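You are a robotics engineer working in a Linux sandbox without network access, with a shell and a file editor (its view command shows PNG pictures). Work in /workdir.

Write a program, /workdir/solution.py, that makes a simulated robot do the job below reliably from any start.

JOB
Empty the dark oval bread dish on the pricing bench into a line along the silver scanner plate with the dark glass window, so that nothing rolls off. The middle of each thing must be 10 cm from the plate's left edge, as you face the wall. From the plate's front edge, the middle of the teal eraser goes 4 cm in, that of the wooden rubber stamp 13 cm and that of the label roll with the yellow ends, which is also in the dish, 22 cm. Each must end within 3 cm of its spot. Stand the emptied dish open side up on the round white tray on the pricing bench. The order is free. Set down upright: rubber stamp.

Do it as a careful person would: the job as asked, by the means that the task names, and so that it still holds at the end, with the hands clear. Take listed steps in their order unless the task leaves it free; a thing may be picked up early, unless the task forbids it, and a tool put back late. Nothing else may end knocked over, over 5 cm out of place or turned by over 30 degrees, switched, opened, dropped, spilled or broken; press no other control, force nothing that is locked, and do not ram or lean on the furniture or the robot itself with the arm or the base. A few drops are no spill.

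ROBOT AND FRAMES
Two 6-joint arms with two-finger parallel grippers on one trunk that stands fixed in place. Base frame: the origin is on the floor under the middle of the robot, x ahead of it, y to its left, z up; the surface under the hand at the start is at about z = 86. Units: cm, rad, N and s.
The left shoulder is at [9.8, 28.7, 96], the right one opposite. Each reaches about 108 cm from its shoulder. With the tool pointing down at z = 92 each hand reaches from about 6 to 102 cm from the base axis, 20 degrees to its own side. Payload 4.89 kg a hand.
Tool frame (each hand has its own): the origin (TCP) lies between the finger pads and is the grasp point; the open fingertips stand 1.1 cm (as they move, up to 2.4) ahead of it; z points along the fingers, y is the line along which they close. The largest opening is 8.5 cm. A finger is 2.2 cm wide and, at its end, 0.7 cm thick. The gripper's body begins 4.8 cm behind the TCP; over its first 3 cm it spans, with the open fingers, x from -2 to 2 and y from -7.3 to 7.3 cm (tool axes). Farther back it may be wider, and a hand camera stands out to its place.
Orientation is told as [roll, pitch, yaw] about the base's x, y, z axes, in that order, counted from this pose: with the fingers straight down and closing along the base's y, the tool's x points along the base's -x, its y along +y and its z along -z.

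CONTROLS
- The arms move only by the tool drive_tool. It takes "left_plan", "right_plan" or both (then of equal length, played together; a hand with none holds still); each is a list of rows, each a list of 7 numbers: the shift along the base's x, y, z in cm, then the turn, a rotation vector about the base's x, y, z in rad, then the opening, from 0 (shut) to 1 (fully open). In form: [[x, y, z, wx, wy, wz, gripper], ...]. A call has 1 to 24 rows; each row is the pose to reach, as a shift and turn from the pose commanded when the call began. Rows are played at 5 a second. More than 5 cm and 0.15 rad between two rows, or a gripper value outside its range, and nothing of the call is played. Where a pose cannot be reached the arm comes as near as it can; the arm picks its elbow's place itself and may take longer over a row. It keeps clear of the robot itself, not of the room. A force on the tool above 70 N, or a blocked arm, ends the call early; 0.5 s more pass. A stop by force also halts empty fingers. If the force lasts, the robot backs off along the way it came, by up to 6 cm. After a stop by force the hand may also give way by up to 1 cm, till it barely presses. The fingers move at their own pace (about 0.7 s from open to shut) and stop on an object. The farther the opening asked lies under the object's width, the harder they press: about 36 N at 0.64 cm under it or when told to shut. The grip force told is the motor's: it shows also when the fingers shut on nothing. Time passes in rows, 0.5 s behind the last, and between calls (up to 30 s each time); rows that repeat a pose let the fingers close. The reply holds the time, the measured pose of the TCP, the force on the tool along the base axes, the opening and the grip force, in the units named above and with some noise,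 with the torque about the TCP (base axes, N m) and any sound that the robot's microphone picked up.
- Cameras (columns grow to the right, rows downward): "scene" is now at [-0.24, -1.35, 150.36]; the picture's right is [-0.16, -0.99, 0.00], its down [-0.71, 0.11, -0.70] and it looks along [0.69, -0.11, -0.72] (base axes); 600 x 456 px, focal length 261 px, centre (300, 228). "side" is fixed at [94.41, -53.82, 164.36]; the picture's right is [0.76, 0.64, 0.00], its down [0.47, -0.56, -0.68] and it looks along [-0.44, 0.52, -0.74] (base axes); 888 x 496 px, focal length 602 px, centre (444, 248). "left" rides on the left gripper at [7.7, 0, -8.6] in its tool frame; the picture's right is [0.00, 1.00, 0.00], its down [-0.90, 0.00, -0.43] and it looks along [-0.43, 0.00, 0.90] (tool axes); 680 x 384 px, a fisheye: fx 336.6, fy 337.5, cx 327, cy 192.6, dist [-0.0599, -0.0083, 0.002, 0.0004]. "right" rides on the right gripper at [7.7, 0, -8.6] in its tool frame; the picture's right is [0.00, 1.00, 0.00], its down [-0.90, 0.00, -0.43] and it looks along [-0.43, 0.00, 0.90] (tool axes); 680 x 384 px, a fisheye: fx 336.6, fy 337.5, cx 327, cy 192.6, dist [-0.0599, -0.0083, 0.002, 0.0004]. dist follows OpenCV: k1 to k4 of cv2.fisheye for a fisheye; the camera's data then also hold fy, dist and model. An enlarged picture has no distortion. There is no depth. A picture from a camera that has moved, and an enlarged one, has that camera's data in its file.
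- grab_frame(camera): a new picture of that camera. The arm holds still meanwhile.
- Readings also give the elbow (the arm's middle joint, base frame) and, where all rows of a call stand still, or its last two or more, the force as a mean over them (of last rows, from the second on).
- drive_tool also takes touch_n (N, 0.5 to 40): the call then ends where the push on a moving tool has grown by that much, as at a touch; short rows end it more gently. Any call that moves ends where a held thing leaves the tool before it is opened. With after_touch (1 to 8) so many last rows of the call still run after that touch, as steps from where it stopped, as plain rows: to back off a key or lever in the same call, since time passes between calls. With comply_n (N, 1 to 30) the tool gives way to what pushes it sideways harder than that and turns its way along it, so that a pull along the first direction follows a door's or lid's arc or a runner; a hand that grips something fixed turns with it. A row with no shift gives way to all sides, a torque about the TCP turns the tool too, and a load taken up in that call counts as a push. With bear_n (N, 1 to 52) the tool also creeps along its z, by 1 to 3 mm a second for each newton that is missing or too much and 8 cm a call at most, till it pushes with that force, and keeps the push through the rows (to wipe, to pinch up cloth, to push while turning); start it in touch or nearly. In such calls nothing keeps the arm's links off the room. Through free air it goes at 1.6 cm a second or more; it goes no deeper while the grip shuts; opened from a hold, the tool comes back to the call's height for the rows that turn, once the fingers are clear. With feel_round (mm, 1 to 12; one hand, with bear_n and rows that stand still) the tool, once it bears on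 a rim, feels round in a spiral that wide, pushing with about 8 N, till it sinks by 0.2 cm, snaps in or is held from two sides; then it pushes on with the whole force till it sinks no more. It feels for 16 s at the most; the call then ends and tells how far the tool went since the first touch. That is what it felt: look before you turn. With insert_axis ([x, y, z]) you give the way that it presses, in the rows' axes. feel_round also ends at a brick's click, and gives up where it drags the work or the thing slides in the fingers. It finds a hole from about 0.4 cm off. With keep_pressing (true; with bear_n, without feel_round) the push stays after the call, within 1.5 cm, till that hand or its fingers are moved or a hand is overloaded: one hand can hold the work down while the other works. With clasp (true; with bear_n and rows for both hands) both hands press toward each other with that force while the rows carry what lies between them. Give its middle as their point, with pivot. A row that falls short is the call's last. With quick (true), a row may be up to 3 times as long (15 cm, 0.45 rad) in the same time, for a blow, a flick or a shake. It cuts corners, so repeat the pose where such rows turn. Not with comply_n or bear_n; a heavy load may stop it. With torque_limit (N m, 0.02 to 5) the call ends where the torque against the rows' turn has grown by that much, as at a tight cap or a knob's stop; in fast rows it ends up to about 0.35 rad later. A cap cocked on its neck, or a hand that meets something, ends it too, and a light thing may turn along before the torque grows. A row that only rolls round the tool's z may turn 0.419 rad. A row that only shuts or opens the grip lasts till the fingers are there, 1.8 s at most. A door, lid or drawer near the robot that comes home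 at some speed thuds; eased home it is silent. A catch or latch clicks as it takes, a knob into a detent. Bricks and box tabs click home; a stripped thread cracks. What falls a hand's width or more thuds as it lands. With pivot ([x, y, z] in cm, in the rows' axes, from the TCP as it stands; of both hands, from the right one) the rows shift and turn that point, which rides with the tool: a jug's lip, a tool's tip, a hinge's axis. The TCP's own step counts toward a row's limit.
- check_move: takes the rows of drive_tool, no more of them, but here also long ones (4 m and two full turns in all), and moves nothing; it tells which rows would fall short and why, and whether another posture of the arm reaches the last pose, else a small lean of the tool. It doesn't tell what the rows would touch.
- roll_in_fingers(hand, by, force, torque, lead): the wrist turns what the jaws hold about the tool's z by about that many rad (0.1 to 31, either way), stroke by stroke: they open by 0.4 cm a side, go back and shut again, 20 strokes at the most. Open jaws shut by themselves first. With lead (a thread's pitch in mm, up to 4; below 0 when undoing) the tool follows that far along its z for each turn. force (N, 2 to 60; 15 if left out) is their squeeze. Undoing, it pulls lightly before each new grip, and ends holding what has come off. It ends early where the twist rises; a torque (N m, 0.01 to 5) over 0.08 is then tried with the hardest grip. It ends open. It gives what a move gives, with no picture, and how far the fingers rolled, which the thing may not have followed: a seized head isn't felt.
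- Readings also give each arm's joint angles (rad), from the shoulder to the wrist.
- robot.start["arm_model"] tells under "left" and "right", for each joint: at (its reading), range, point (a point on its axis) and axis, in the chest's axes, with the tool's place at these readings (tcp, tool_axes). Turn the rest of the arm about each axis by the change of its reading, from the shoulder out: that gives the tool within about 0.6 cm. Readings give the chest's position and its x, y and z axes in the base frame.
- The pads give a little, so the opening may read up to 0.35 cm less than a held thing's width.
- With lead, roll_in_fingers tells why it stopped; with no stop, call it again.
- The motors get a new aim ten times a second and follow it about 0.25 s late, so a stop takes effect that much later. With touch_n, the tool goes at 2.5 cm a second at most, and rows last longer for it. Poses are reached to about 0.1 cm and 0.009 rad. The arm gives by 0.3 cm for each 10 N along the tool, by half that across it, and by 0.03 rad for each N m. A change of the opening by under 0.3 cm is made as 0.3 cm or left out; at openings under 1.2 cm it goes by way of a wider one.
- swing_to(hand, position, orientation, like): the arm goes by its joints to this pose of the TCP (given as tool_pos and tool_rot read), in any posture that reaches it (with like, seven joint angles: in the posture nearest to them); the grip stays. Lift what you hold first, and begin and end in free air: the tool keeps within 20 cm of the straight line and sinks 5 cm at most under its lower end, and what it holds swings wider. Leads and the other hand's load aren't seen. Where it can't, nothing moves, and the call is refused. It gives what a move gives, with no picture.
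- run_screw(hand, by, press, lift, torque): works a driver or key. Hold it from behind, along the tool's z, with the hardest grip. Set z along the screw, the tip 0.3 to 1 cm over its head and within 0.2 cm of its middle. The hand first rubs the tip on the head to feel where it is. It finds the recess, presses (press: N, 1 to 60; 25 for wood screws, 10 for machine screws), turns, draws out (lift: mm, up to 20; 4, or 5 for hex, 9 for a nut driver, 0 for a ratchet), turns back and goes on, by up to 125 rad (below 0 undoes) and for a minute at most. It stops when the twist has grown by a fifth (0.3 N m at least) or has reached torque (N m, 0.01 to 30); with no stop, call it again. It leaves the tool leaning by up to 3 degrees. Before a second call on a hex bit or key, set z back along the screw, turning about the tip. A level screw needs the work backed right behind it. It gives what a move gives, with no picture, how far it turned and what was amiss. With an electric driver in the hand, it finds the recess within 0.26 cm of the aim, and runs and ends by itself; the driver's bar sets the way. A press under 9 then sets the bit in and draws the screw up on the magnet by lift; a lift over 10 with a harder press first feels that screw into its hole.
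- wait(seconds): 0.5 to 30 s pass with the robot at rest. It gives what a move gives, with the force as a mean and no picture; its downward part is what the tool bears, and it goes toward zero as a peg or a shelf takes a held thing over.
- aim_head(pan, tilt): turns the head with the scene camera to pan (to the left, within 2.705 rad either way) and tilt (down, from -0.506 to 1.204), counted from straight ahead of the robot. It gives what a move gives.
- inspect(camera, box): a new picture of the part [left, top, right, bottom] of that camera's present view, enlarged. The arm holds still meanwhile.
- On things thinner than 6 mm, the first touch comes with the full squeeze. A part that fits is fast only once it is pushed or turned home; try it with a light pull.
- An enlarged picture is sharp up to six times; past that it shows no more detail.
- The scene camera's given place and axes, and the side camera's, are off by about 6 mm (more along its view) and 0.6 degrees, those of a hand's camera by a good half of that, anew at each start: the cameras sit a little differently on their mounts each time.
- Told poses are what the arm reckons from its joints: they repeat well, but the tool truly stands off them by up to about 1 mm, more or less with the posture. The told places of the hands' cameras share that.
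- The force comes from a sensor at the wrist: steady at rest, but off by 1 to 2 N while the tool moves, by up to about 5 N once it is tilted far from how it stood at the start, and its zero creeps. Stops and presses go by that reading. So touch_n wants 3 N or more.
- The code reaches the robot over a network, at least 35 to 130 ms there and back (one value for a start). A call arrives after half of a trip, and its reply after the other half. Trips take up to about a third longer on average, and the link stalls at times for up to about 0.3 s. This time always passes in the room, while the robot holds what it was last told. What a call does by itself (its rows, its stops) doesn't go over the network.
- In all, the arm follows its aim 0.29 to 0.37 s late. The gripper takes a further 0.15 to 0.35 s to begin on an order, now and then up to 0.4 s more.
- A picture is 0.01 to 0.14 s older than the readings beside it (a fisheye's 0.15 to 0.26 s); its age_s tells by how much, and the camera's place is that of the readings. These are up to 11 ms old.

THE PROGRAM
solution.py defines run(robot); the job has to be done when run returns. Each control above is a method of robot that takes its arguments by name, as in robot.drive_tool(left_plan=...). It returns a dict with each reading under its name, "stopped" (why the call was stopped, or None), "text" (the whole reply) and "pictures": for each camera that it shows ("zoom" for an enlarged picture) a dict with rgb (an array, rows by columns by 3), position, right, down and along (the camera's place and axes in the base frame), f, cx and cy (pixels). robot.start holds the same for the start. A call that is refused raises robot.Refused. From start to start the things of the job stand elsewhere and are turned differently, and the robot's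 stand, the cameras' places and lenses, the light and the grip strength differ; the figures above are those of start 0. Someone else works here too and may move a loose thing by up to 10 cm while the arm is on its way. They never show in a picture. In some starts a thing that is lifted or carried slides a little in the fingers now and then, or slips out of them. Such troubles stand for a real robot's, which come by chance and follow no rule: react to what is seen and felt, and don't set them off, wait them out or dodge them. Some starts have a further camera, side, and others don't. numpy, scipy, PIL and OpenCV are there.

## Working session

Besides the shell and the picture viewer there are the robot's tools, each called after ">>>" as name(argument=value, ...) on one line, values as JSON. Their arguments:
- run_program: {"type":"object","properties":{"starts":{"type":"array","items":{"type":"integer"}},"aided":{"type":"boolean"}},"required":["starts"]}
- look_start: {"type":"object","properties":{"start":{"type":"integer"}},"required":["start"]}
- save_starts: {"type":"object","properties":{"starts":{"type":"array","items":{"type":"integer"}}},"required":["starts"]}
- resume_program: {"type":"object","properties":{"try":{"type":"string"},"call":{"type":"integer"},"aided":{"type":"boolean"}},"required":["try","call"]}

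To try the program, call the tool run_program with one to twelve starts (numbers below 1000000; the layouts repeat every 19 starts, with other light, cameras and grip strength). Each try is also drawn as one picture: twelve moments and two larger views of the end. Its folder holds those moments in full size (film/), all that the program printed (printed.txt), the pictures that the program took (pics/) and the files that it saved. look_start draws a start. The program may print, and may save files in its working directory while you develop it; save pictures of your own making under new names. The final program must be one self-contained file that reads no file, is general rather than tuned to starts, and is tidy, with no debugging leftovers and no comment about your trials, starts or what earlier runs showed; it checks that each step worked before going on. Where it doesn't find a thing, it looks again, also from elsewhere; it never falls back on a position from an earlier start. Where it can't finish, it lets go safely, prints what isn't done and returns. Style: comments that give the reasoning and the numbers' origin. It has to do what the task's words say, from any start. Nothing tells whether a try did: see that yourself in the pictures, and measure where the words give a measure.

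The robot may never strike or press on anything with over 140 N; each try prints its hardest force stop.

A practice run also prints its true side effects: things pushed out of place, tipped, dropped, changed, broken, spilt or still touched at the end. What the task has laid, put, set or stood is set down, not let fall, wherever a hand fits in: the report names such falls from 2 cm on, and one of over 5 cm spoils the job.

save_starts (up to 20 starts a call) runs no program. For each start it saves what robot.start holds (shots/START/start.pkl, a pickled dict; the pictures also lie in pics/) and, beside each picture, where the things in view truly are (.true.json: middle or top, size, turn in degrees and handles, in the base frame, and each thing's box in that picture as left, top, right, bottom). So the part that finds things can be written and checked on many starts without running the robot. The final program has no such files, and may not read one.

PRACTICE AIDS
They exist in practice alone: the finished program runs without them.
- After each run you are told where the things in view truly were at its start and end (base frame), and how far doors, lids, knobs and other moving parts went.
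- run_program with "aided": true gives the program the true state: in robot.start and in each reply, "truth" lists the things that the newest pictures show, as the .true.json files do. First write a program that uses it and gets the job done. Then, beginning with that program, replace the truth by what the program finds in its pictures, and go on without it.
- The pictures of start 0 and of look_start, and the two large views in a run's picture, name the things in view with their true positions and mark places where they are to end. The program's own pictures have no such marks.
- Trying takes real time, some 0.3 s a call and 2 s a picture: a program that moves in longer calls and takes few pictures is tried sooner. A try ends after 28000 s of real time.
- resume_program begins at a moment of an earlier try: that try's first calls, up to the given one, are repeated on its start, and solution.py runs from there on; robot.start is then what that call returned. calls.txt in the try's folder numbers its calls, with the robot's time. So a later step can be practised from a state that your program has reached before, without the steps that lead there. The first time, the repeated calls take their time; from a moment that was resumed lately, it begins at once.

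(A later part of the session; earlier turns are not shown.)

```bash
cd /workdir && cat src/4_arm.py dev/wrap.py
```

```text
# ---------------------------------------------------------------- the robot

class Link:
    """The robot, with its newest readings at hand."""

    def __init__(self, robot):
        self.robot, self.now = robot, robot.start

    def do(self, control, **arguments):
        """Returns why the call was stopped, or None."""
        self.now = getattr(self.robot, control)(**arguments)
        return self.now["stopped"]

    def picture(self, camera, box):
        return self.robot.inspect(camera=camera, box=[int(side) for side in box])["pictures"]["zoom"]

    def head_view(self, pan=0.0, tilt=0.8, field=0.85):
        """A picture from the head, reaching `field` focal lengths to either side."""
        if norm(np.subtract(self.now["head pan, tilt"], (pan, tilt))) > 0.03:
            self.do("aim_head", pan=pan, tilt=tilt)
            self.do("wait", seconds=0.5)
        lens = self.robot.start["pictures"]["scene"]
        centre = np.array([lens["cx"], lens["cy"]])
        half = centre * min(1.0, field * lens["f"] / lens["cx"])
        return View(self.picture("scene", [*(centre - half), *(centre + half)]), np.eye(4))


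class Arm:
    """One arm with its gripper and camera. It keeps the elbow-up posture that it starts in."""

    def __init__(self, link, name):
        self.link, self.name = link, name
        self.side = 1 if name == "left" else -1
        self.mount, self.calibrated = np.eye(4), False
        self.asked = FULL_OPENING
        model = link.robot.start["arm_model"][name]
        joints, axes = np.array(model["point"]), np.array(model["axis"])
        self.base = joints[0] + link.now["chest position"]
        self.offset = abs((joints[5] - joints[0]) @ axes[1])
        self.length = sum(norm(np.cross(joints[a] - joints[b], axes[1])) for a, b in ((3, 1), (4, 3)))
        self.wrist_length = abs((joints[6] - joints[5]) @ axes[5])
        self.hand_length = abs((model["tcp"] - joints[5]) @ axes[6])

    def reading(self, name):
        return self.link.now[f"{self.name}_{name}"]

    @property
    def pose(self):
        axes = Rotation.from_euler("xyz", self.reading("tool_rot")).as_matrix() @ FINGERS_DOWN
        return frame(axes, self.reading("tool_pos"))

    def posture(self, poses):
        """For tool poses: the arm's heading, its unused length, the last joint's angle,
        and the middles of the three wrist joints."""
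        wrist = poses[..., :3, 3] - self.hand_length * poses[..., :3, 2]
        out = (wrist - self.base)[..., :2]
        heading = (np.arctan2(out[..., 1], out[..., 0])
                   + self.side * np.arcsin(self.offset / np.maximum(norm(out, axis=-1), self.offset)))
        leftward = np.stack([-np.sin(heading), np.cos(heading), np.zeros_like(heading)], axis=-1)
        ahead = unit(np.cross(poses[..., :3, 2], leftward))
        knuckle = wrist - self.wrist_length * ahead
        forearm_end = knuckle + self.side * self.offset * leftward
        twist = np.arctan2(*(-np.sum(poses[..., :3, k] * ahead, axis=-1) for k in (1, 0)))
        slack = self.length - norm(forearm_end - self.base, axis=-1)
        return heading, slack, twist, np.stack([wrist, knuckle, forearm_end], axis=-2)

    def strain(self, poses):
        """The cost of a stretched arm and a wound-up wrist; infinite out of reach.
        The last joint ends at 3.05 rad, and with over 62 cm of slack the arm folds onto itself."""
        _, slack, twist, _ = self.posture(poses)
        cost = 0.1 * np.abs(twist) + 0.1 * np.maximum(6 - slack, 0)
        return np.where((slack > 1.5) & (slack < 62) & (np.abs(twist) < 2.8), cost, np.inf)

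    def between(self, start, goal):
        """Poses from start to goal, about 1 cm or 0.03 rad apart. The yaw is counted from the
        arm's heading, so that the wrist never tries to turn through its end stop."""
        def numbers(pose):
            lean = tilt_vector(-pose[:3, 2])
            level = turn(-lean) @ pose[:3, :3] @ FINGERS_DOWN
            heading, _, twist, _ = self.posture(pose)
            yaw = np.arctan2(level[1, 0], level[0, 0])
            return np.array([*pose[:3, 3], *lean, yaw + 2 * np.pi * np.round((heading + twist - yaw) / (2 * np.pi))])

        first, last = numbers(start), numbers(goal)
        way = np.linspace(first, last, 2 + int(max(norm((last - first)[:3]), norm((last - first)[3:]) / 0.03)))
        return frame(turn(way[:, 3:6]) @ turn(way[:, 6:] * UP) @ FINGERS_DOWN, way[:, :3])

    def rows_for(self, poses):
        start = self.pose
        return np.hstack([poses[:, :3, 3] - start[:3, 3], turn_vector(poses[:, :3, :3] @ start[:3, :3].T)])

    def plan(self, rows):
        return {f"{self.name}_plan": [[*map(float, row), min(1.0, self.asked / FULL_OPENING)] for row in rows]}

    def move(self, *stops, **options):
        """Go through the poses, easing in and out. Returns why it was stopped, or None."""
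        way = np.concatenate([self.between(a, b)[1:] for a, b in zip((self.pose, *stops), stops)])
        while len(way):
            rows = np.vstack([np.zeros(6), self.rows_for(way)])
            steps = np.diff(rows, axis=0)
            # Lengths in rows, a tenth under a row's limits. A call takes 20 of them, 2 more
            # to ease, and 2 at rest, since a picture is up to 0.26 s older than its readings.
            lengths = np.append(0, np.cumsum(np.maximum(norm(steps[:, :3], axis=1) / 4.5,
                                                        norm(steps[:, 3:], axis=1) / 0.135)))
            last = np.searchsorted(lengths, 20, side="right") - 1
            count = int(np.ceil(lengths[last])) + 2
            speeds = np.minimum(np.minimum(np.arange(1, count + 1), np.arange(count, 0, -1)), 3)
            marks = np.append(np.cumsum(speeds) / np.sum(speeds), [1, 1]) * lengths[last]
            played = np.column_stack([np.interp(marks, lengths, column) for column in rows.T])
            stopped = self.link.do("drive_tool", **self.plan(played), **options)
            if stopped:
                return stopped
            way = way[last:]
        return None

    def reaches(self, *stops):
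        """The robot's own check of a way, which also knows where it would meet itself."""
        way = np.concatenate([self.between(a, b)[::-15][::-1] for a, b in zip((self.pose, *stops), stops)])
        return "fall short" not in self.link.robot.check_move(**self.plan(self.rows_for(way[-24:])))["text"]

    def is_at(self, pose, within=0.4):
        miss = self.rows_for(pose[None])[0]
        return norm(miss[:3]) < within and norm(miss[3:]) < 0.05

    def grip(self, opening):
        """The fingers may take 0.75 s to begin and 0.7 s to travel: five rows and the call's tail."""
        self.asked = opening
        self.link.do("drive_tool", **self.plan(np.zeros((5, 6))))

    def holds(self, width):
        """The motor's force shows also on nothing, so the opening tells. Pads give by up to 0.35 cm."""
        return max(width - 0.6, 0.15) < self.reading("grip_width") < width + 0.6

    def view(self, wide=False):
        """An enlarged picture, which is sharp and undistorted: some 75 degrees across, or 95."""
        lens = self.link.robot.start["pictures"][self.name]
        centre, half = np.array([lens["cx"], lens["cy"]]), lens["f"] * np.array([0.76 if wide else 0.6, 0.37])
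        view = View(self.link.picture(self.name, [*(centre - half), *(centre + half)]), self.mount)
        view.hide([apply(self.pose, part) for part in gripper_parts(self.reading("grip_width"))],
                  border=7 if self.calibrated else 22)
        return view

    def viewpoint(self, point, yaw, pitch, distance):
        """A tool pose from which the camera sees the point, a little above the fingers.
        Where that is out of reach, the whole pose leans toward the arm's base. None if that fails."""
        sight = np.array([-0.35, 0.0, 0.937])
        hinge = unit(np.cross(UP, self.base - point))
        for lean in np.arange(0, 0.75, 0.1):
            axes = turn(lean * hinge) @ turn(yaw * UP) @ turn(pitch * Y) @ FINGERS_DOWN
            pose = frame(axes, point - axes @ (distance * sight + CAMERA_ON_TOOL))
            # Back off along the line of sight till all of the hand is 14 cm over the bench.
            lacking = BENCH + 14 - apply(pose, gripper_points(FULL_OPENING))[:, 2].min()
            pose = shifted(pose, max(lacking, 0) * axes @ sight / min((axes @ sight)[2], -0.4))
            if np.isfinite(self.strain(pose)):
                return pose
        return None



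# ======== dev wrapper ========
import pickle as _pk, time as _tm, traceback as _tb
np.set_printoptions(precision=2,suppress=True,linewidth=200)
_LOG=[]; _TXT=[]; _TRUE={}; _run=run; _NOW={}
_N=['label roll','rubber stamp','eraser','bread dish','round tray','scanner plate']
def _say(*a): _TXT.append(f"[{_NOW.get('time',0):6.1f} #{len(_LOG)}] "+' '.join(map(str,a)))
class _Spy:
    def __init__(s,r): s._r=r; s.start={k:v for k,v in r.start.items() if k!='truth'}; s.Refused=r.Refused; s._t(r.start)
    def _t(s,rep):
        for t in rep.get('truth') or []:
            if t['name'] in _N and not (t['name']=='label roll' and t['centre'][0]>99 and t['centre'][1]<0):
                o=_TRUE.get(t['name']); _TRUE[t['name']]=t
                if o and 'centre' in t and (norm(np.subtract(o['centre'],t['centre']))>.25 or abs(o['tilt']-t['tilt'])>3): _say('      TRUE',t['name'],o['centre'],'->',t['centre'],t['yaw'],t['tilt'])
    def __getattr__(s,n):
        def f(**k):
            rep=getattr(s._r,n)(**k)
            if 'time' in rep: _NOW.clear(); _NOW.update({a:b for a,b in rep.items() if a not in('truth','pictures')})
            pic=rep['pictures'].get('zoom')
            _LOG.append(dict(call=n,args=k,read=dict(_NOW),pic=pic,true=None,text=rep['text'])); s._t(rep); _LOG[-1]['true']=dict(_TRUE)
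            if n=='drive_tool':
                h='left' if 'left_plan' in k else 'right'
                ex=[l for l in rep['text'].split('\n') if not l.startswith(('time','left_','right_','left joints','right joints','chest','head','stopped'))]
                if rep['stopped'] or 'touch_n' in k or ex: _say('    drive',h,k.get('touch_n'),(rep['stopped'] or '')[:110],rep[h+'_tool_pos'],'F',rep[h+'_wrist_force'],'w',rep[h+'_grip_width'],ex or '')
            if n=='check_move' and 'fall short' in rep['text']: _say('    check',rep['text'])
            return {a:b for a,b in rep.items() if a!='truth'}
        return f
def _d(p,th=None):
    if p is None: return None
    s=f"{p[:3,3]} yaw {np.degrees(np.arctan2(p[1,0],p[0,0])):.0f} tilt {np.degrees(np.arccos(np.clip(p[2,2],-1,1))):.0f}"
    t=_TRUE.get(getattr(th,'name',None))
    if t:
        e=p[:3,3]-t.get('centre',t.get('top')); s+=f" ERR {e if isinstance(th,Item) else e[:2]} (true yaw {t['yaw']} tilt {t.get('tilt')})"
    return s
def _w(cls,name,post):
    o=getattr(cls,name)
    def f(s,*a,**k):
        t=_tm.process_time(); r=o(s,*a,**k); m=post(s,r,*a,**k)
        if m is not None: _say(name,m,f'({_tm.process_time()-t:.1f}s)')
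        return r
    setattr(cls,name,f)
_rpy=lambda p:Rotation.from_matrix(p[:3,:3]@FINGERS_DOWN).as_euler('xyz')
_w(Job,'find_roughly',lambda s,r,ths:[(t.name,_d(t.pose,t)) for t in ths])
_w(Job,'measure_outline',lambda s,r,arm,v,t:f"{r} {arm.name} {len(v)} {t.name} {_d(t.pose,t)} mount {arm.mount[:3,3]}")
_w(Job,'look_for_items',lambda s,r,*a,**k:''.join(f"\n         {t.name} {_d(t.pose,t)}" for t in r))
_w(Job,'still_there',lambda s,r,arm,t,*a:f"{t.name} {r}")
_w(Job,'take',lambda s,r,arm,t,g:f"{arm.name} {t.name} {r} w {arm.reading('grip_width')} gf {arm.reading('grasp_force')} F {arm.reading('wrist_force')} rot {arm.reading('tool_rot')}")
_w(Job,'carry',lambda s,r,arm,t,*a:f"{r} {_d(t.pose,t)} w {arm.reading('grip_width')} rot {arm.reading('tool_rot')}")
_w(Job,'set_down',lambda s,r,arm,t,*a:f"{r} {_d(t.pose,t)}")
_w(Job,'tray_is_under',lambda s,r,arm:f"{r} {_d(s.bench.tray.pose,s.bench.tray)}")
_w(Bench,'best_grasp',lambda s,r,arm,t,*a:f"{arm.name} {t.name} cost {r[0]:.2f} "+(f"own {r[1].cost:.2f} open {r[1].opening:.1f} rpy {_rpy(t.pose@r[1].hold)} at {r[1].hold[:3,3]}" if r[1] else ''))
def _v(s,r,*a,**k): _LOG[-1]['mount']=s.mount.copy(); _LOG[-1]['cal']=s.calibrated
_w(Arm,'view',_v)
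_ti=track_item
def track_item(view,item,pose,*a,**k):
    r=_ti(view,item,pose,*a,**k); _LOG[-1]['track']=(item.name,pose,a,k); _say('  track',item.name,_d(r,item),'' if r is None else f'shift {r[:3,3]-pose[:3,3]}'); return r
_pr=print
def print(*a): _say('PRINT',*a); _pr(*a)
def _pre(robot): pass
def run(robot):
    try:
        spy=_Spy(robot); _pre(spy); _run(spy)
    except Exception: _say(_tb.format_exc()); _pr(_tb.format_exc()[-600:])
    finally:
        open('log.txt','w').write('\n'.join(_TXT)+'\n')
        for e in _LOG:
            if e['pic'] is not None: e['pic']=dict(e['pic'],rgb=None)
        _pk.dump(_LOG,open('log.pkl','wb'))
```

```bash
cd /workdir && cat src/5_job.py
```

```text
# ---------------------------------------------------------------- planning

def way_out(poses):
    """The direction nearest to upward in which open fingers slide off what is between them."""
    closing = poses[..., :3, 1]
    return unit(UP - closing * closing[..., 2:])


class Bench:
    """What is known to stand where, and the moves that keep clear of it."""

    # Things travel this far over whatever is under them: room for sliding in the
    # fingers, yet so low that one which slips out stays standing.
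    HEADROOM = 1.8

    def __init__(self):
        self.plate, self.dish, self.tray = Plate(), Dish(), Tray()
        # The farthest spot first, so that no hand works over what is already set down.
        self.items = [Roll(), Stamp(), Eraser()]

    def level(self, pose, but=None):
        """The height of what a thing at this place stands on."""
        return BENCH + sum(thing.floor for thing in (self.plate, self.tray, self.dish)
                           if thing is not but and thing.carries((inv(thing.pose) @ pose)[:3, 3]))

    def in_dish(self, item):
        return self.dish.scale_at((inv(self.dish.pose) @ item.pose)[:3, 3]) < 1

    def goal(self, thing):
        if thing is self.dish:
            return frame(self.plate.pose[:3, :3], self.tray.pose[:3, 3] + self.tray.floor * UP)
        return self.plate.spot(thing)

    def is_placed(self, thing):
        """Standing, and within 1.8 cm: that leaves the task's 3 cm ample room for errors of
        sight, and keeps the dish's foot on the tray's flat floor."""
        return apart(thing.pose, self.goal(thing)) < 1.8 and thing.tilt() < 0.2

    def clearance(self, points, but=None):
        """The least gap of each set of points. From 8 cm behind the plate on, the bench is
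        kept for the apparatus and the wall."""
        gaps = [thing.gap(points) for thing in (self.dish, self.tray, *self.items)
                if thing is not but and thing.pose is not None]
        gaps.append(self.plate.half[0] + 8 - apply(inv(self.plate.pose), points)[..., 0])
        return np.min(gaps, axis=(0, -1))

    def wrist_cost(self, arm, poses):
        """Wrist joints are up to 6 cm in radius, and best stay over all low things (10 cm)."""
        height = arm.posture(poses)[3][..., 2].min(axis=-1) - 6 - BENCH
        return np.where(height > 4, 0.4 * np.maximum(10 - height, 0), np.inf)

    def reach_cost(self, arm, poses):
        """Of working at these poses and backing out of them, with a tool at most 1 rad off vertical."""
        lean = np.arccos(np.clip(-poses[..., 2, 2], -1, 1))
        return (np.maximum(arm.strain(poses), arm.strain(shifted(poses, 9 * way_out(poses))))
                + self.wrist_cost(arm, poses) + np.where(lean < 1.0, 0.5 * lean ** 2, np.inf))

    def best_set_down(self, arm, thing, grasp, coming_from, goal):
        """Cost and tool pose of the best yaw to stand the thing on its goal in."""
        yaws = around(24)
        standing = goal @ frame(turn(yaws[:, None] * UP) @ grasp.rest, -(thing.skin @ grasp.rest[2]).min() * UP)
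        poses = standing @ grasp.hold
        hand = apply(poses, gripper_points(min(grasp.opening + 0.6, FULL_OPENING)))
        room = np.minimum(self.clearance(hand, but=thing), self.clearance(apply(standing, thing.skin), but=thing) + 1)
        swing = norm(turn_vector(poses[:, :3, :3] @ coming_from[:3, :3].T), axis=1)
        askew = np.abs(np.sin(2 * yaws)) * (not isinstance(thing, Roll))
        costs = self.reach_cost(arm, poses) + 0.4 * np.maximum(2 - room, 0) ** 2 + 0.3 * swing + 0.3 * askew
        costs[(room < 0.2) | (hand[..., 2].min(axis=1) < goal[2, 3] + 0.1)] = np.inf
        return costs.min(), poses[costs.argmin()]

    def best_grasp(self, arm, thing, goal, failed):
        """Cost and grasp that are best for taking and setting down together.
        `failed`: tool orientations that did not work on this thing."""
        grasps = list(thing.grasps())
        poses = thing.pose @ np.array([grasp.hold for grasp in grasps])
        costs = self.reach_cost(arm, poses) + [grasp.cost for grasp in grasps]
        for axes in failed:
            costs += 1.0 * (norm(turn_vector(poses[:, :3, :3] @ axes.T), axis=1) < 0.3)
        floor = self.level(thing.pose, but=thing)
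        sizes = np.array([(grasp.width, grasp.opening) for grasp in grasps])
        for width, opening in np.unique(sizes, axis=0):
            chosen = np.flatnonzero(np.all(sizes == (width, opening), axis=1) & np.isfinite(costs))
            opened, shut = (apply(poses[chosen], gripper_points(size)) for size in (opening, width))
            coming = [opened + back * way_out(poses[chosen])[:, None] for back in (0, 2.0, 4.5)]
            room = np.min([self.clearance(points) for points in coming] + [self.clearance(shut, but=thing)], axis=0)
            # The models are good to about 0.2 cm: a gap short by that much is at worst a brush.
            possible = (room > -0.2) & (shut[..., 2].min(axis=1) > floor + 0.1)
            costs[chosen] += np.where(possible, 8 * np.maximum(0.45 - room, 0) ** 2 + 0.5 * np.maximum(1 - room, 0), np.inf)
        best = np.inf, None
        for k in np.argsort(costs):
            if costs[k] >= best[0]:
                break
            total = costs[k] + self.best_set_down(arm, thing, grasps[k], poses[k], goal)[0]
            if total < best[0]:
                best = total, grasps[k]
        return best

    def route(self, arm, start, goal, body, headroom, but=None):
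        """Poses from start to goal that keep `body` (points in the tool frame) clear of all things:
        each is raised as far as it must be, and the climbs are evened out."""
        way = arm.between(start, goal)
        points = apply(way, body)
        lowest = points[..., 2].min(axis=1)
        rise = np.maximum(BENCH + headroom - lowest, 0)
        # Nothing in the job is over 9 cm high.
        for height in np.arange(0, BENCH + 9 + headroom - lowest.min(), 0.5):
            blocked = self.clearance(points + height * UP, but) < headroom - 0.3
            rise[blocked] = np.maximum(rise[blocked], height + 0.5)
        index = np.arange(len(way))
        way[:, 2, 3] = np.max(way[:, 2, 3] + rise - 0.8 * np.abs(index - index[:, None]), axis=1)
        return [*way, goal]


# ---------------------------------------------------------------- the job

# Tool (yaw, pitch) for looking at a place: from the right, above and the left, which spans
# some 50 degrees; and, for a thing that those do not show, lower down and all round.
CLOSE_LOOK = ((1.1, -0.1), (0.0, 0.35), (-1.1, -0.1))
ROUND_LOOK = ((2.4, -0.35), (1.6, -0.35), (0.8, -0.35), (0.0, -0.35), (-0.8, -0.35), (-1.6, -0.35), (-2.4, -0.35))
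# Head (pan, tilt): the bench's middle, then either side.
HEAD_LOOKS = ((0.0, 0.8), (0.45, 0.8), (-0.45, 0.8))
# An outline counts as seen with this share on edges; on a bare bench it gets about a fifth.
SEEN = 0.6


class Job:
    def __init__(self, robot):
        self.link = Link(robot)
        self.arms = [Arm(self.link, "left"), Arm(self.link, "right")]
        self.bench = Bench()
        self.things = [*self.bench.items, self.bench.dish]
        self.done = set()
        self.dropped = set()
        self.failed = {thing: [] for thing in self.things}
        self.surveyed = None

    # ---- moving an empty hand

    def travel(self, arm, goal):
        """Take the empty hand to a pose over the things; the other arm makes room first."""
        for other in self.arms:
            if other is not arm:
                self.park(other)
        return self.glide(arm, goal)

    def glide(self, arm, goal):
        arm.move(*self.bench.route(arm, arm.pose, goal, gripper_points(FULL_OPENING), 2.5))
        return arm.is_at(goal)

    def park(self, arm):
        """In front of its own shoulder and 30 cm up, a hand hides nothing and hinders nothing."""
        rest = frame(FINGERS_DOWN, [arm.base[0] + 36, arm.base[1] + 4 * arm.side, BENCH + 32])
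        if not arm.is_at(rest, within=3):
            arm.move(shifted(arm.pose, max(BENCH + 18 - arm.pose[2, 3], 0) * UP), rest)

    def nearest_arm(self, point):
        """The nearer arm; one whose camera is calibrated counts as 25 cm nearer."""
        return min(self.arms, key=lambda arm: norm((point - arm.base)[:2]) - 25 * arm.calibrated)

    # ---- looking

    def survey(self, arm, point, looks=CLOSE_LOOK, distance=29.0):
        """Pictures of a place from several sides, beginning with the side that the hand is nearest to."""
        arm.asked = FULL_OPENING
        poses = [arm.viewpoint(point, yaw, pitch, distance) for yaw, pitch in looks]
        poses = [pose for pose in poses if pose is not None
                 and self.bench.clearance(apply(pose, gripper_points(FULL_OPENING))) > 2]
        twists = [abs(arm.posture(pose)[2] - arm.posture(arm.pose)[2]) for pose in poses]
        views = []
        for pose in poses[::-1] if poses and twists[-1] < twists[0] else poses:
            self.travel(arm, pose)
            views.append(arm.view())
        return views

    def overviews(self, field=0.85):
        """Pictures of the whole bench: from the head with the arms aside, then from the hands, high up."""
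        for arm in self.arms:
            self.park(arm)
        for pan, tilt in HEAD_LOOKS:
            yield self.link.head_view(pan, tilt, field)
        for arm in self.arms:
            arm.asked = FULL_OPENING
            for ahead, aside in ((36, 25), (60, 25), (60, 5), (36, 5)):
                arm.move(frame(turn(0.2 * Y) @ FINGERS_DOWN, [arm.base[0] + ahead, arm.side * aside, BENCH + 30]))
                yield arm.view(wide=True)
            self.park(arm)

    def find_roughly(self, things):
        """Give the large things a pose good to about 2 cm, wherever they stand in reach."""
        missing = list(things)
        for view in self.overviews():
            for thing in list(missing):
                pose, share = search_outline(view, thing, view.on_level(view.centre, BENCH), 55)
                if share > SEEN:
                    thing.pose = pose
                    missing.remove(thing)
            if not missing:
                return
        raise Stuck("cannot find the " + " or the ".join(thing.name for thing in missing))

    def measure_outline(self, arm, views, thing):
        """Update a large thing's pose from a survey; it may have been moved by 10 cm.
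        A hand's first survey also calibrates its camera: errors of the mount turn with the hand."""
        if len(views) < 2:
            return False
        calibrate = not arm.calibrated
        for view in sorted(views, key=lambda view: view.pose[2, 2]):
            guess, _ = search_outline(view, thing, thing.pose[:3, 3], 14)
            pose, share, mount = fit_outline(views, thing, shifted(guess, (self.bench.level(guess, thing) - BENCH) * UP
                                                                   * (thing is self.bench.dish)), calibrate=calibrate)
            if share > SEEN:
                thing.pose = pose
                if calibrate:
                    arm.mount, arm.calibrated = mount, len(views) > 2
                return True
            for other in views:
                other.pose = other.told @ arm.mount
        return False

    def locate_large(self, thing, arm=None):
        for _ in range(3):
            chosen = arm or self.nearest_arm(thing.pose[:3, 3])
            if self.measure_outline(chosen, self.survey(chosen, thing.pose[:3, 3] + 3 * UP, distance=31.0), thing):
                return
            self.find_roughly([thing])
        raise Stuck(f"cannot measure the {thing.name}")

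    def settle_pose(self, item, pose):
        """Sight is least sure of height and of small tilts: a thing that seems to stand, does."""
        level = self.bench.level(pose)
        upper = np.argmax(np.abs(pose[2, :3]))
        tilt = tilt_vector(pose[:3, upper] * np.sign(pose[2, upper]))
        if norm(tilt) < 0.09:
            pose = nudged(pose, np.append(np.zeros(3), -tilt))
        over = apply(pose, item.skin)[:, 2].min() - level
        return shifted(pose, -over * UP) if over < 0.5 else pose

    def look_for_items(self, point, looks=CLOSE_LOOK):
        """Survey a place, and update the dish and all items seen there. Returns those items."""
        arm = self.nearest_arm(point)
        point = np.array([point[0], point[1], BENCH + 3.5])
        views = self.survey(arm, point, looks)
        if apart(self.bench.dish.pose, frame(np.eye(3), point)) < 16:
            self.measure_outline(arm, views, self.bench.dish)
        seen = []
        for item in self.bench.items:
            pose = search_item(views, item, point, 20)
            if pose is not None:
                item.pose = self.settle_pose(item, pose)
                seen.append(item)
        return seen

    def leads(self, item):
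        """Places where the item may be: where it last was, then wherever its colour shows."""
        last = (self.bench.dish if item.pose is None else item).pose[:3, 3].copy()
        yield last
        visited = []
        for view in self.overviews(field=0.55):
            places = view.blobs(view.mask(item, view.on_level(view.centre, BENCH)))
            for place in sorted(places, key=lambda place: norm(place - last))[:2]:
                if self.bench.clearance(place[None] + 15 * UP) > 0 and all(norm(place - old) > 6 for old in visited):
                    visited.append(place)
                    yield place

    def locate_item(self, item):
        for place in self.leads(item):
            for looks in (CLOSE_LOOK, ROUND_LOOK):
                if item in self.look_for_items(place, looks):
                    # Seen far off the pictures' middle, it is measured again from its own place.
                    if norm((item.pose[:3, 3] - place)[:2]) < 7 or item in self.look_for_items(item.pose[:3, 3], looks):
                        return True
        return False

    def check_tray(self):
        """A glance from the head, in case the tray has been moved."""
        tray = self.bench.tray
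        pose, share = search_outline(self.link.head_view(), tray, tray.pose[:3, 3], 20)
        if share > SEEN and apart(pose, tray.pose) > 2.5:
            tray.pose = pose

    def still_there(self, arm, thing):
        """Whether a picture from where the hand is shows the thing within 0.35 cm of its known place."""
        view = arm.view()
        if isinstance(thing, Item):
            pose = track_item(view, thing, thing.pose, LEVEL)
            return pose is not None and apart(pose, thing.pose) < 0.35
        pose, share, _ = fit_outline([view], thing, thing.pose)
        return share > SEEN and apart(pose, thing.pose) < 0.6

    # ---- handling

    def take(self, arm, thing, grasp):
        """Come over the thing, make sure that it is still there, go down by feel and shut the fingers."""
        pose = thing.pose @ grasp.hold
        lowest = apply(pose, gripper_points(grasp.opening))[:, 2].min()
        over = shifted(pose, way_out(pose) * max(BENCH + 10.5 - lowest, 4) / way_out(pose)[2])
        arm.asked = grasp.opening
        if not (self.travel(arm, over) and arm.reaches(pose)):
            self.failed[thing].append(pose[:3, :3])
            return False
        if not self.still_there(arm, thing):
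            return False
        arm.move(pose, touch_n=5.0)
        if arm.is_at(pose, within=0.5):
            arm.grip(0.0)
            if arm.holds(grasp.width):
                return True
            arm.grip(grasp.opening)
        self.failed[thing].append(pose[:3, :3])
        arm.move(over)
        return False

    def carry(self, arm, thing, grasp, goal):
        """Lift the thing, straight up till it is out of the dish, and bring it low over its goal."""
        bench, start = self.bench, arm.pose
        load = apply(inv(grasp.hold), thing.skin)
        lift = bench.HEADROOM
        if thing is not bench.dish and bench.in_dish(thing):
            lift += apply(bench.dish.pose, bench.dish.skin)[:, 2].max() - apply(start, load)[:, 2].min()
        lifted = shifted(start, lift * UP)
        over = shifted(bench.best_set_down(arm, thing, grasp, start, goal)[1], bench.HEADROOM * UP)
        body = np.vstack([gripper_points(grasp.width), load])
        way = bench.route(arm, lifted, over, body, bench.HEADROOM, but=thing)
        # The route's last pose but one keeps its headroom; the rest is gone by feel.
        stopped = arm.move(lifted, *way[:-1])
        thing.pose = arm.pose @ inv(grasp.hold)
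        return not stopped and arm.holds(grasp.width)

    def grasp_as_seen(self, arm, item, grasp):
        """The grasp as it is now: the thing may have slid or swung between the pads."""
        pose = track_item(arm.view(), item, arm.pose @ inv(grasp.hold), np.array([0.1, 0.1, 0.5, 0.03, 0.03, 0.05]))
        return grasp if pose is None else grasp._replace(hold=inv(pose) @ arm.pose)

    def tray_is_under(self, arm):
        """Measure the tray again, from the part of its rim that the held dish leaves in view."""
        tray, dish = self.bench.tray, self.bench.dish
        before = tray.pose
        view = arm.view(wide=True)
        view.hide([apply(dish.pose, dish.skin), apply(dish.pose, dish.skin) - 1.5 * UP], border=8)
        pose, share = search_outline(view, tray, before[:3, 3], 14)
        if share > SEEN:
            tray.pose = pose
        else:
            self.check_tray()
        return apart(tray.pose, before) < 1.0

    def lower(self, arm, pose):
        """Down by feel, to at most 0.4 cm past where the thing should meet its support. The force
        reading wanders while the tool moves, so a stop that comes early is tried once more."""
        for _ in range(2):
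            if not arm.move(shifted(pose, -0.4 * UP), touch_n=3.5) or arm.pose[2, 3] < pose[2, 3] + 0.3:
                break

    def release(self, arm, opening):
        arm.grip(min(opening + 0.6, FULL_OPENING))
        arm.move(shifted(arm.pose, 9 * way_out(arm.pose)))

    def set_down(self, arm, thing, grasp):
        """Carry the held thing to its goal and stand it there. False if it was lost on the way."""
        bench = self.bench
        for _ in range(3):
            arrived = self.carry(arm, thing, grasp, bench.goal(thing))
            if not arm.holds(grasp.width):
                return False
            if arrived and (thing is not bench.dish or self.tray_is_under(arm)):
                break
        cost, pose = np.inf, None
        if thing is not bench.dish:
            seen = self.grasp_as_seen(arm, thing, grasp)
            cost, pose = bench.best_set_down(arm, thing, seen, arm.pose, bench.goal(thing))
        if np.isfinite(cost):
            grasp = seen
        else:
            pose = bench.best_set_down(arm, thing, grasp, arm.pose, bench.goal(thing))[1]
        arm.move(shifted(pose, max(arm.pose[2, 3] - pose[2, 3], 1.0) * UP))
        self.lower(arm, pose)
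        thing.pose = arm.pose @ inv(grasp.hold)
        return arm.holds(grasp.width)

    def transfer(self, thing):
        """One try at moving a thing from where it was just seen to its goal."""
        self.check_tray()
        goal = self.bench.goal(thing)
        # An arm whose camera is not yet calibrated would have to look again first.
        cost, grasp, arm = min(((*self.bench.best_grasp(arm, thing, goal, self.failed[thing]), arm) for arm in self.arms),
                               key=lambda plan: plan[0] + 0.5 * (not plan[2].calibrated))
        if grasp is None:
            raise Stuck(f"no way to grasp the {thing.name} and stand it on its place")
        if not arm.calibrated:
            self.locate_large(self.bench.dish, arm)
        if not self.take(arm, thing, grasp):
            print(f"The {thing.name} was not where it had been seen, or was not caught; looking again.")
        elif self.set_down(arm, thing, grasp):
            self.dropped.discard(thing)
            self.release(arm, grasp.opening)
        else:
            print(f"The {thing.name} slipped; looking for it.")
            self.dropped.add(thing)
            self.let_go(arm)

    def let_go(self, arm):
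        """Free a hand safely: whatever is still in it is first lowered till it rests."""
        width = arm.reading("grip_width")
        if arm.asked == 0 and width > 0.15:
            arm.move(shifted(arm.pose, (BENCH + 2.8 - arm.pose[2, 3]) * UP), touch_n=3.5)
            self.release(arm, width + 1.0)
        elif arm.pose[2, 3] < BENCH + 14:
            arm.move(shifted(arm.pose, (BENCH + 14 - arm.pose[2, 3]) * UP))

    def put_in_place(self, thing):
        """Look, and move the thing if it is not standing on its goal, until it is seen to be."""
        self.done.discard(thing)
        for tries_left in range(7, -1, -1):
            if thing is self.bench.dish:
                self.locate_large(thing)
            elif not self.locate_item(thing):
                raise Stuck(f"cannot find the {thing.name}")
            # One that fell onto its spot is still taken up and set down properly.
            if self.bench.is_placed(thing) and thing not in self.dropped:
                self.done.add(thing)
                return
            if tries_left:
                self.transfer(thing)
        raise Stuck(f"the {thing.name} would not stay on its place")

    def work(self):
        bench = self.bench
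        self.find_roughly([bench.plate, bench.dish, bench.tray])
        self.locate_large(bench.plate)
        for _ in range(3):
            for thing in self.things:
                emptied = all(item.pose is not None and not bench.in_dish(item) for item in bench.items)
                if thing not in self.done and (emptied or thing is not bench.dish):
                    try:
                        self.put_in_place(thing)
                    except Stuck as reason:
                        print(f"Left for now: {reason}.")
            # The line must still hold after all else has been moved.
            seen = self.look_for_items(bench.plate.pose[:3, 3])
            self.done -= {item for item in bench.items if item not in seen or not bench.is_placed(item)}
            if len(self.done) == len(self.things):
                return

    def finish(self):
        for arm in self.arms:
            self.let_go(arm)
            self.park(arm)


def run(robot):
    job = Job(robot)
    for step in (job.work, job.finish):
        try:
            step()
        except (Stuck, robot.Refused) as reason:
            print(f"Stopped: {reason}.")
    undone = [thing.name for thing in job.things if thing not in job.done]
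    print("Not done: " + ", ".join(undone) + "." if undone else "Done: all four things were seen in their places.")
```

```bash
cd /workdir && cat dev/t2.py dev/t1.py mont.py && ls shots/6 shots/6/pics && python3 mont.py v/a.png 2 1 shots/6/pics/000_scene.png shots/7/pics/000_scene.png shots/35/pics/000_scene.png shots/12/pics/000_scene.png; nproc
```

```text
from t1 import *
import os
for s in sorted(map(int,os.listdir('shots'))):
    d=pickle.load(open(f'shots/{s}/start.pkl','rb')); T={t['name']:t for t in json.load(open(f'shots/{s}/pics/000_scene.true.json'))['things']}
    v=View(d['pictures']['scene'],np.eye(4)); o=[]; t=time.time()
    for th in (Plate(),Dish(),Tray()):
        p,sh=search_outline(v,th,v.on_level(v.centre,BENCH),55); tt=T.get(th.name)
        o.append(f"{p[:2,3]-tt.get('centre',tt.get('top'))[:2] if tt else None} {yaw(p)} {sh:.2f}")
    print(s,' | '.join(o),round(time.time()-t,1))
import sys,pickle,time,glob,json; sys.path.insert(0,'/workdir')
exec(''.join(open(f).read() for f in sorted(glob.glob('/workdir/src/[123]*.py'))))
np.set_printoptions(precision=2,suppress=True,linewidth=160)
yaw=lambda p:round(float(np.degrees(np.arctan2(p[1,0],p[0,0]))),1)
if __name__=='__main__':
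  D=pickle.load(open('runs/004_start1/data.pkl','rb')); E=pickle.load(open('runs/005_start1/data.pkl','rb'))
  def mk(d,mount=np.eye(4),b=16):
    v=View(d['pic'],mount); r=d['read']; h=d['cam']
    v.tool=frame(Rotation.from_euler('xyz',r[h+'_tool_rot']).as_matrix()@FINGERS_DOWN,r[h+'_tool_pos'])
    v.hide([apply(v.tool,p) for p in gripper_parts(r[h+'_grip_width'])],b); return v
  for th,idx,c in ((Tray(),(15,16),(52,-25)),(Dish(),(5,7,10),(49,12)),(Plate(),(0,2,3),(81,15))):
    t=time.time(); vs=[mk(D[i]) for i in idx]; p,s=search_outline(vs[0],th,np.array(c)+3,15); print(th.name,p[:3,3],yaw(p),s,time.time()-t)
    p,s,m=fit_outline(vs,th,p,calibrate=True); print('  ',p[:3,3],yaw(p),s,m[:3,3],np.degrees(turn_vector(m[:3,:3])),time.time()-t)
  for idx in ((5,7,10),(6,8,11),(6,7,10)):
    vs=[mk(D[i],m,6) for i in idx]
    for it in (Roll(),Stamp(),Eraser()):
        t=time.time(); it.pose=p=search_item(vs,it,np.array([49,12,89]),20)
        print(it.name,None if p is None else (p[:3,3],yaw(p),np.degrees(it.tilt()).round(1),p[:3,2]),round(time.time()-t,1))
  from mont import mont
  ims=[]
  for d in [D[5],D[7],D[10],E[0],E[1],E[4],E[9],E[11]]:
    v=mk(d,m,6); im=d['pic']['rgb'][...,::-1].copy(); im[v.clear==0]//=2; im[v.clear==0,0]+=60
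    for it,c in ((Roll(),(0,0,255)),(Stamp(),(0,255,0)),(Eraser(),(255,0,255))): cv2.drawContours(im,contours(v.mask(it)),-1,c,1)
    ims.append(im)
  mont(ims,4,.68,'v/a.png')
import sys,cv2,numpy as np
def mont(files,cols,scale,out):
    ims=[cv2.imread(f) if isinstance(f,str) else f for f in files]
    h=max(i.shape[0] for i in ims); w=max(i.shape[1] for i in ims)
    rows=(len(ims)+cols-1)//cols
    M=np.zeros((rows*h,cols*w,3),np.uint8)
    for k,i in enumerate(ims):
        M[k//cols*h:k//cols*h+i.shape[0],k%cols*w:k%cols*w+i.shape[1]]=i
    M=cv2.resize(M,None,fx=scale,fy=scale,interpolation=cv2.INTER_AREA if scale<1 else cv2.INTER_CUBIC)
    cv2.imwrite(out,M)
if __name__=='__main__':
    mont(sys.argv[4:],int(sys.argv[2]),float(sys.argv[3]),sys.argv[1])
shots/6:
pics
start.pkl

shots/6/pics:
000_left.json
000_left.png
000_left.true.json
000_right.json
000_right.png
000_right.true.json
000_scene.json
000_scene.png
000_scene.true.json
000_side.json
000_side.png
000_side.true.json
2
```

View /workdir/v/a.png

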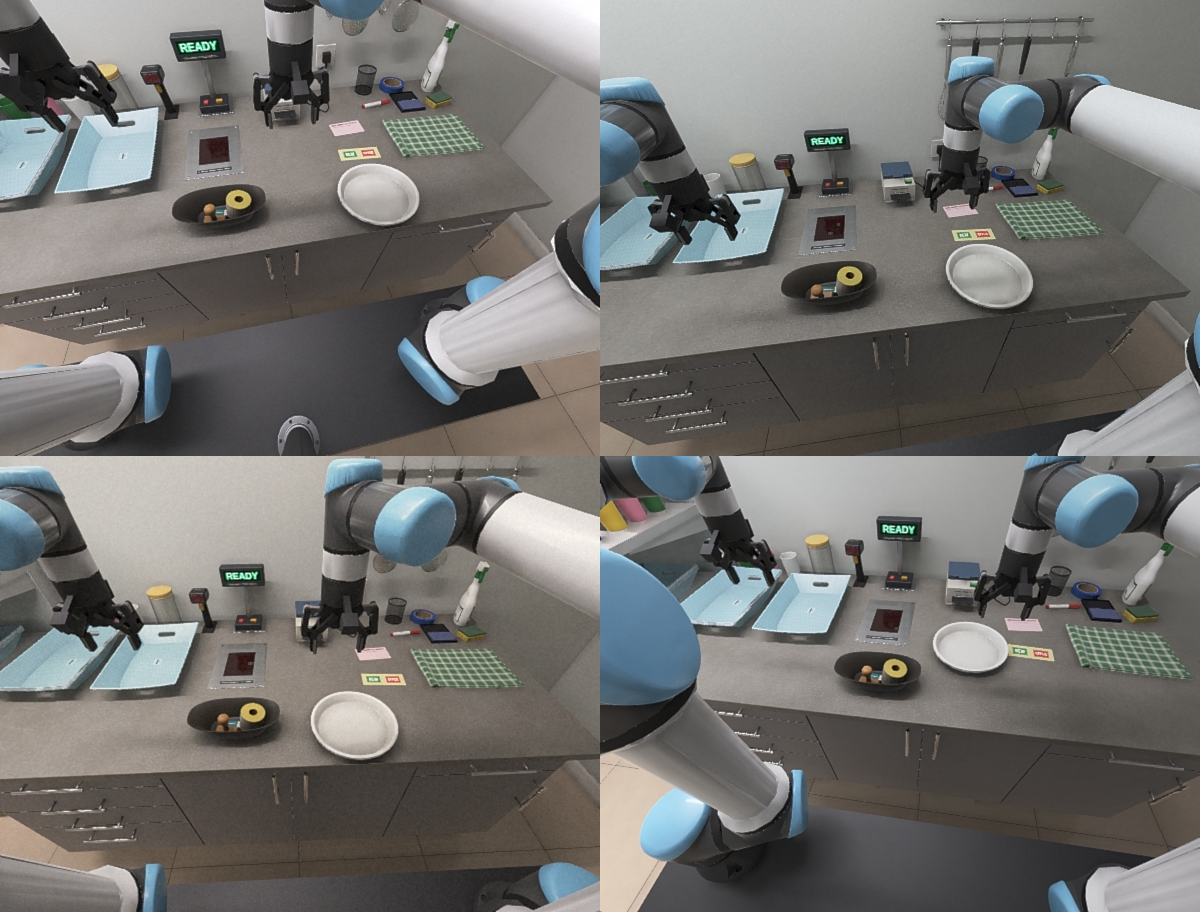

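>>> run_program(starts=[1], aided=true)

```text
start 1: the program ran to its end; ended at 254 s after 139 calls; force stops 0; side effects: none; picture: runs/007_start1/film.png
truly, at the start (base frame, cm): label roll middle [49.0, 7.1, 90.1], turned -88.0 degrees; scanner plate top [81.0, 15.0, 86.2], turned -90.0 degrees; rubber stamp middle [46.9, 14.7, 90.3], turned -99.0 degrees; eraser middle [49.4, 12.7, 87.0], turned -97.0 degrees; bread dish middle [49.0, 12.0, 89.4], turned -90.0 degrees; round tray middle [52.2, -24.9, 87.6], turned -89.0 degrees; promotion sticker middle [69.2, -34.5, 86.1], turned -94.0 degrees; backing card middle [69.0, -38.0, 86.0], turned -94.0 degrees; promotion sticker middle [68.8, -41.5, 86.1], turned -94.0 degrees; woven tray middle [83.0, 47.5, 89.1], turned -87.0 degrees
truly, at the end (base frame, cm): label roll middle [89.0, 15.1, 89.2], turned -94.0 degrees; scanner plate top [81.0, 15.0, 86.2], turned -90.0 degrees; rubber stamp middle [79.5, 15.0, 90.1], turned -90.0 degrees; eraser middle [71.0, 15.1, 86.8], turned -89.0 degrees; bread dish middle [52.0, -24.9, 89.7], turned -90.0 degrees; round tray middle [52.2, -24.9, 87.6], turned -89.0 degrees; promotion sticker middle [68.8, -41.5, 86.1], turned -94.0 degrees; backing card middle [69.0, -38.0, 86.0], turned -94.0 degrees; promotion sticker middle [69.2, -34.5, 86.1], turned -94.0 degrees
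truly, parts that move: barcode scanner trigger turns from 0 (shut) to 12 (open) degrees: -0 at the start, -0 to -0 on the way, -0 at the end; price checker switch turns from -12 (shut) to 12 (open) degrees: 12 at the start, 12 to 12 on the way, 12 at the end; clear key slides from 0 (shut) to 3 (open) mm: -0 at the start, -0 to -0 on the way, -0 at the end; print key slides from 0 (shut) to 3 (open) mm: -0 at the start, -0 to -0 on the way, -0 at the end; printer lid turns from 0 (shut) to 95 (open) degrees: -0 at the start, -0 to -0 on the way, -0 at the end; left stock cupboard door turns from 0 (shut) to 108 (open) degrees: 0 at the start, 0 to 0 on the way, 0 at the end; right stock cupboard door turns from 0 (shut) to 108 (open) degrees: 0 at the start, 0 to 0 on the way, 0 at the end
Not done: eraser.
```

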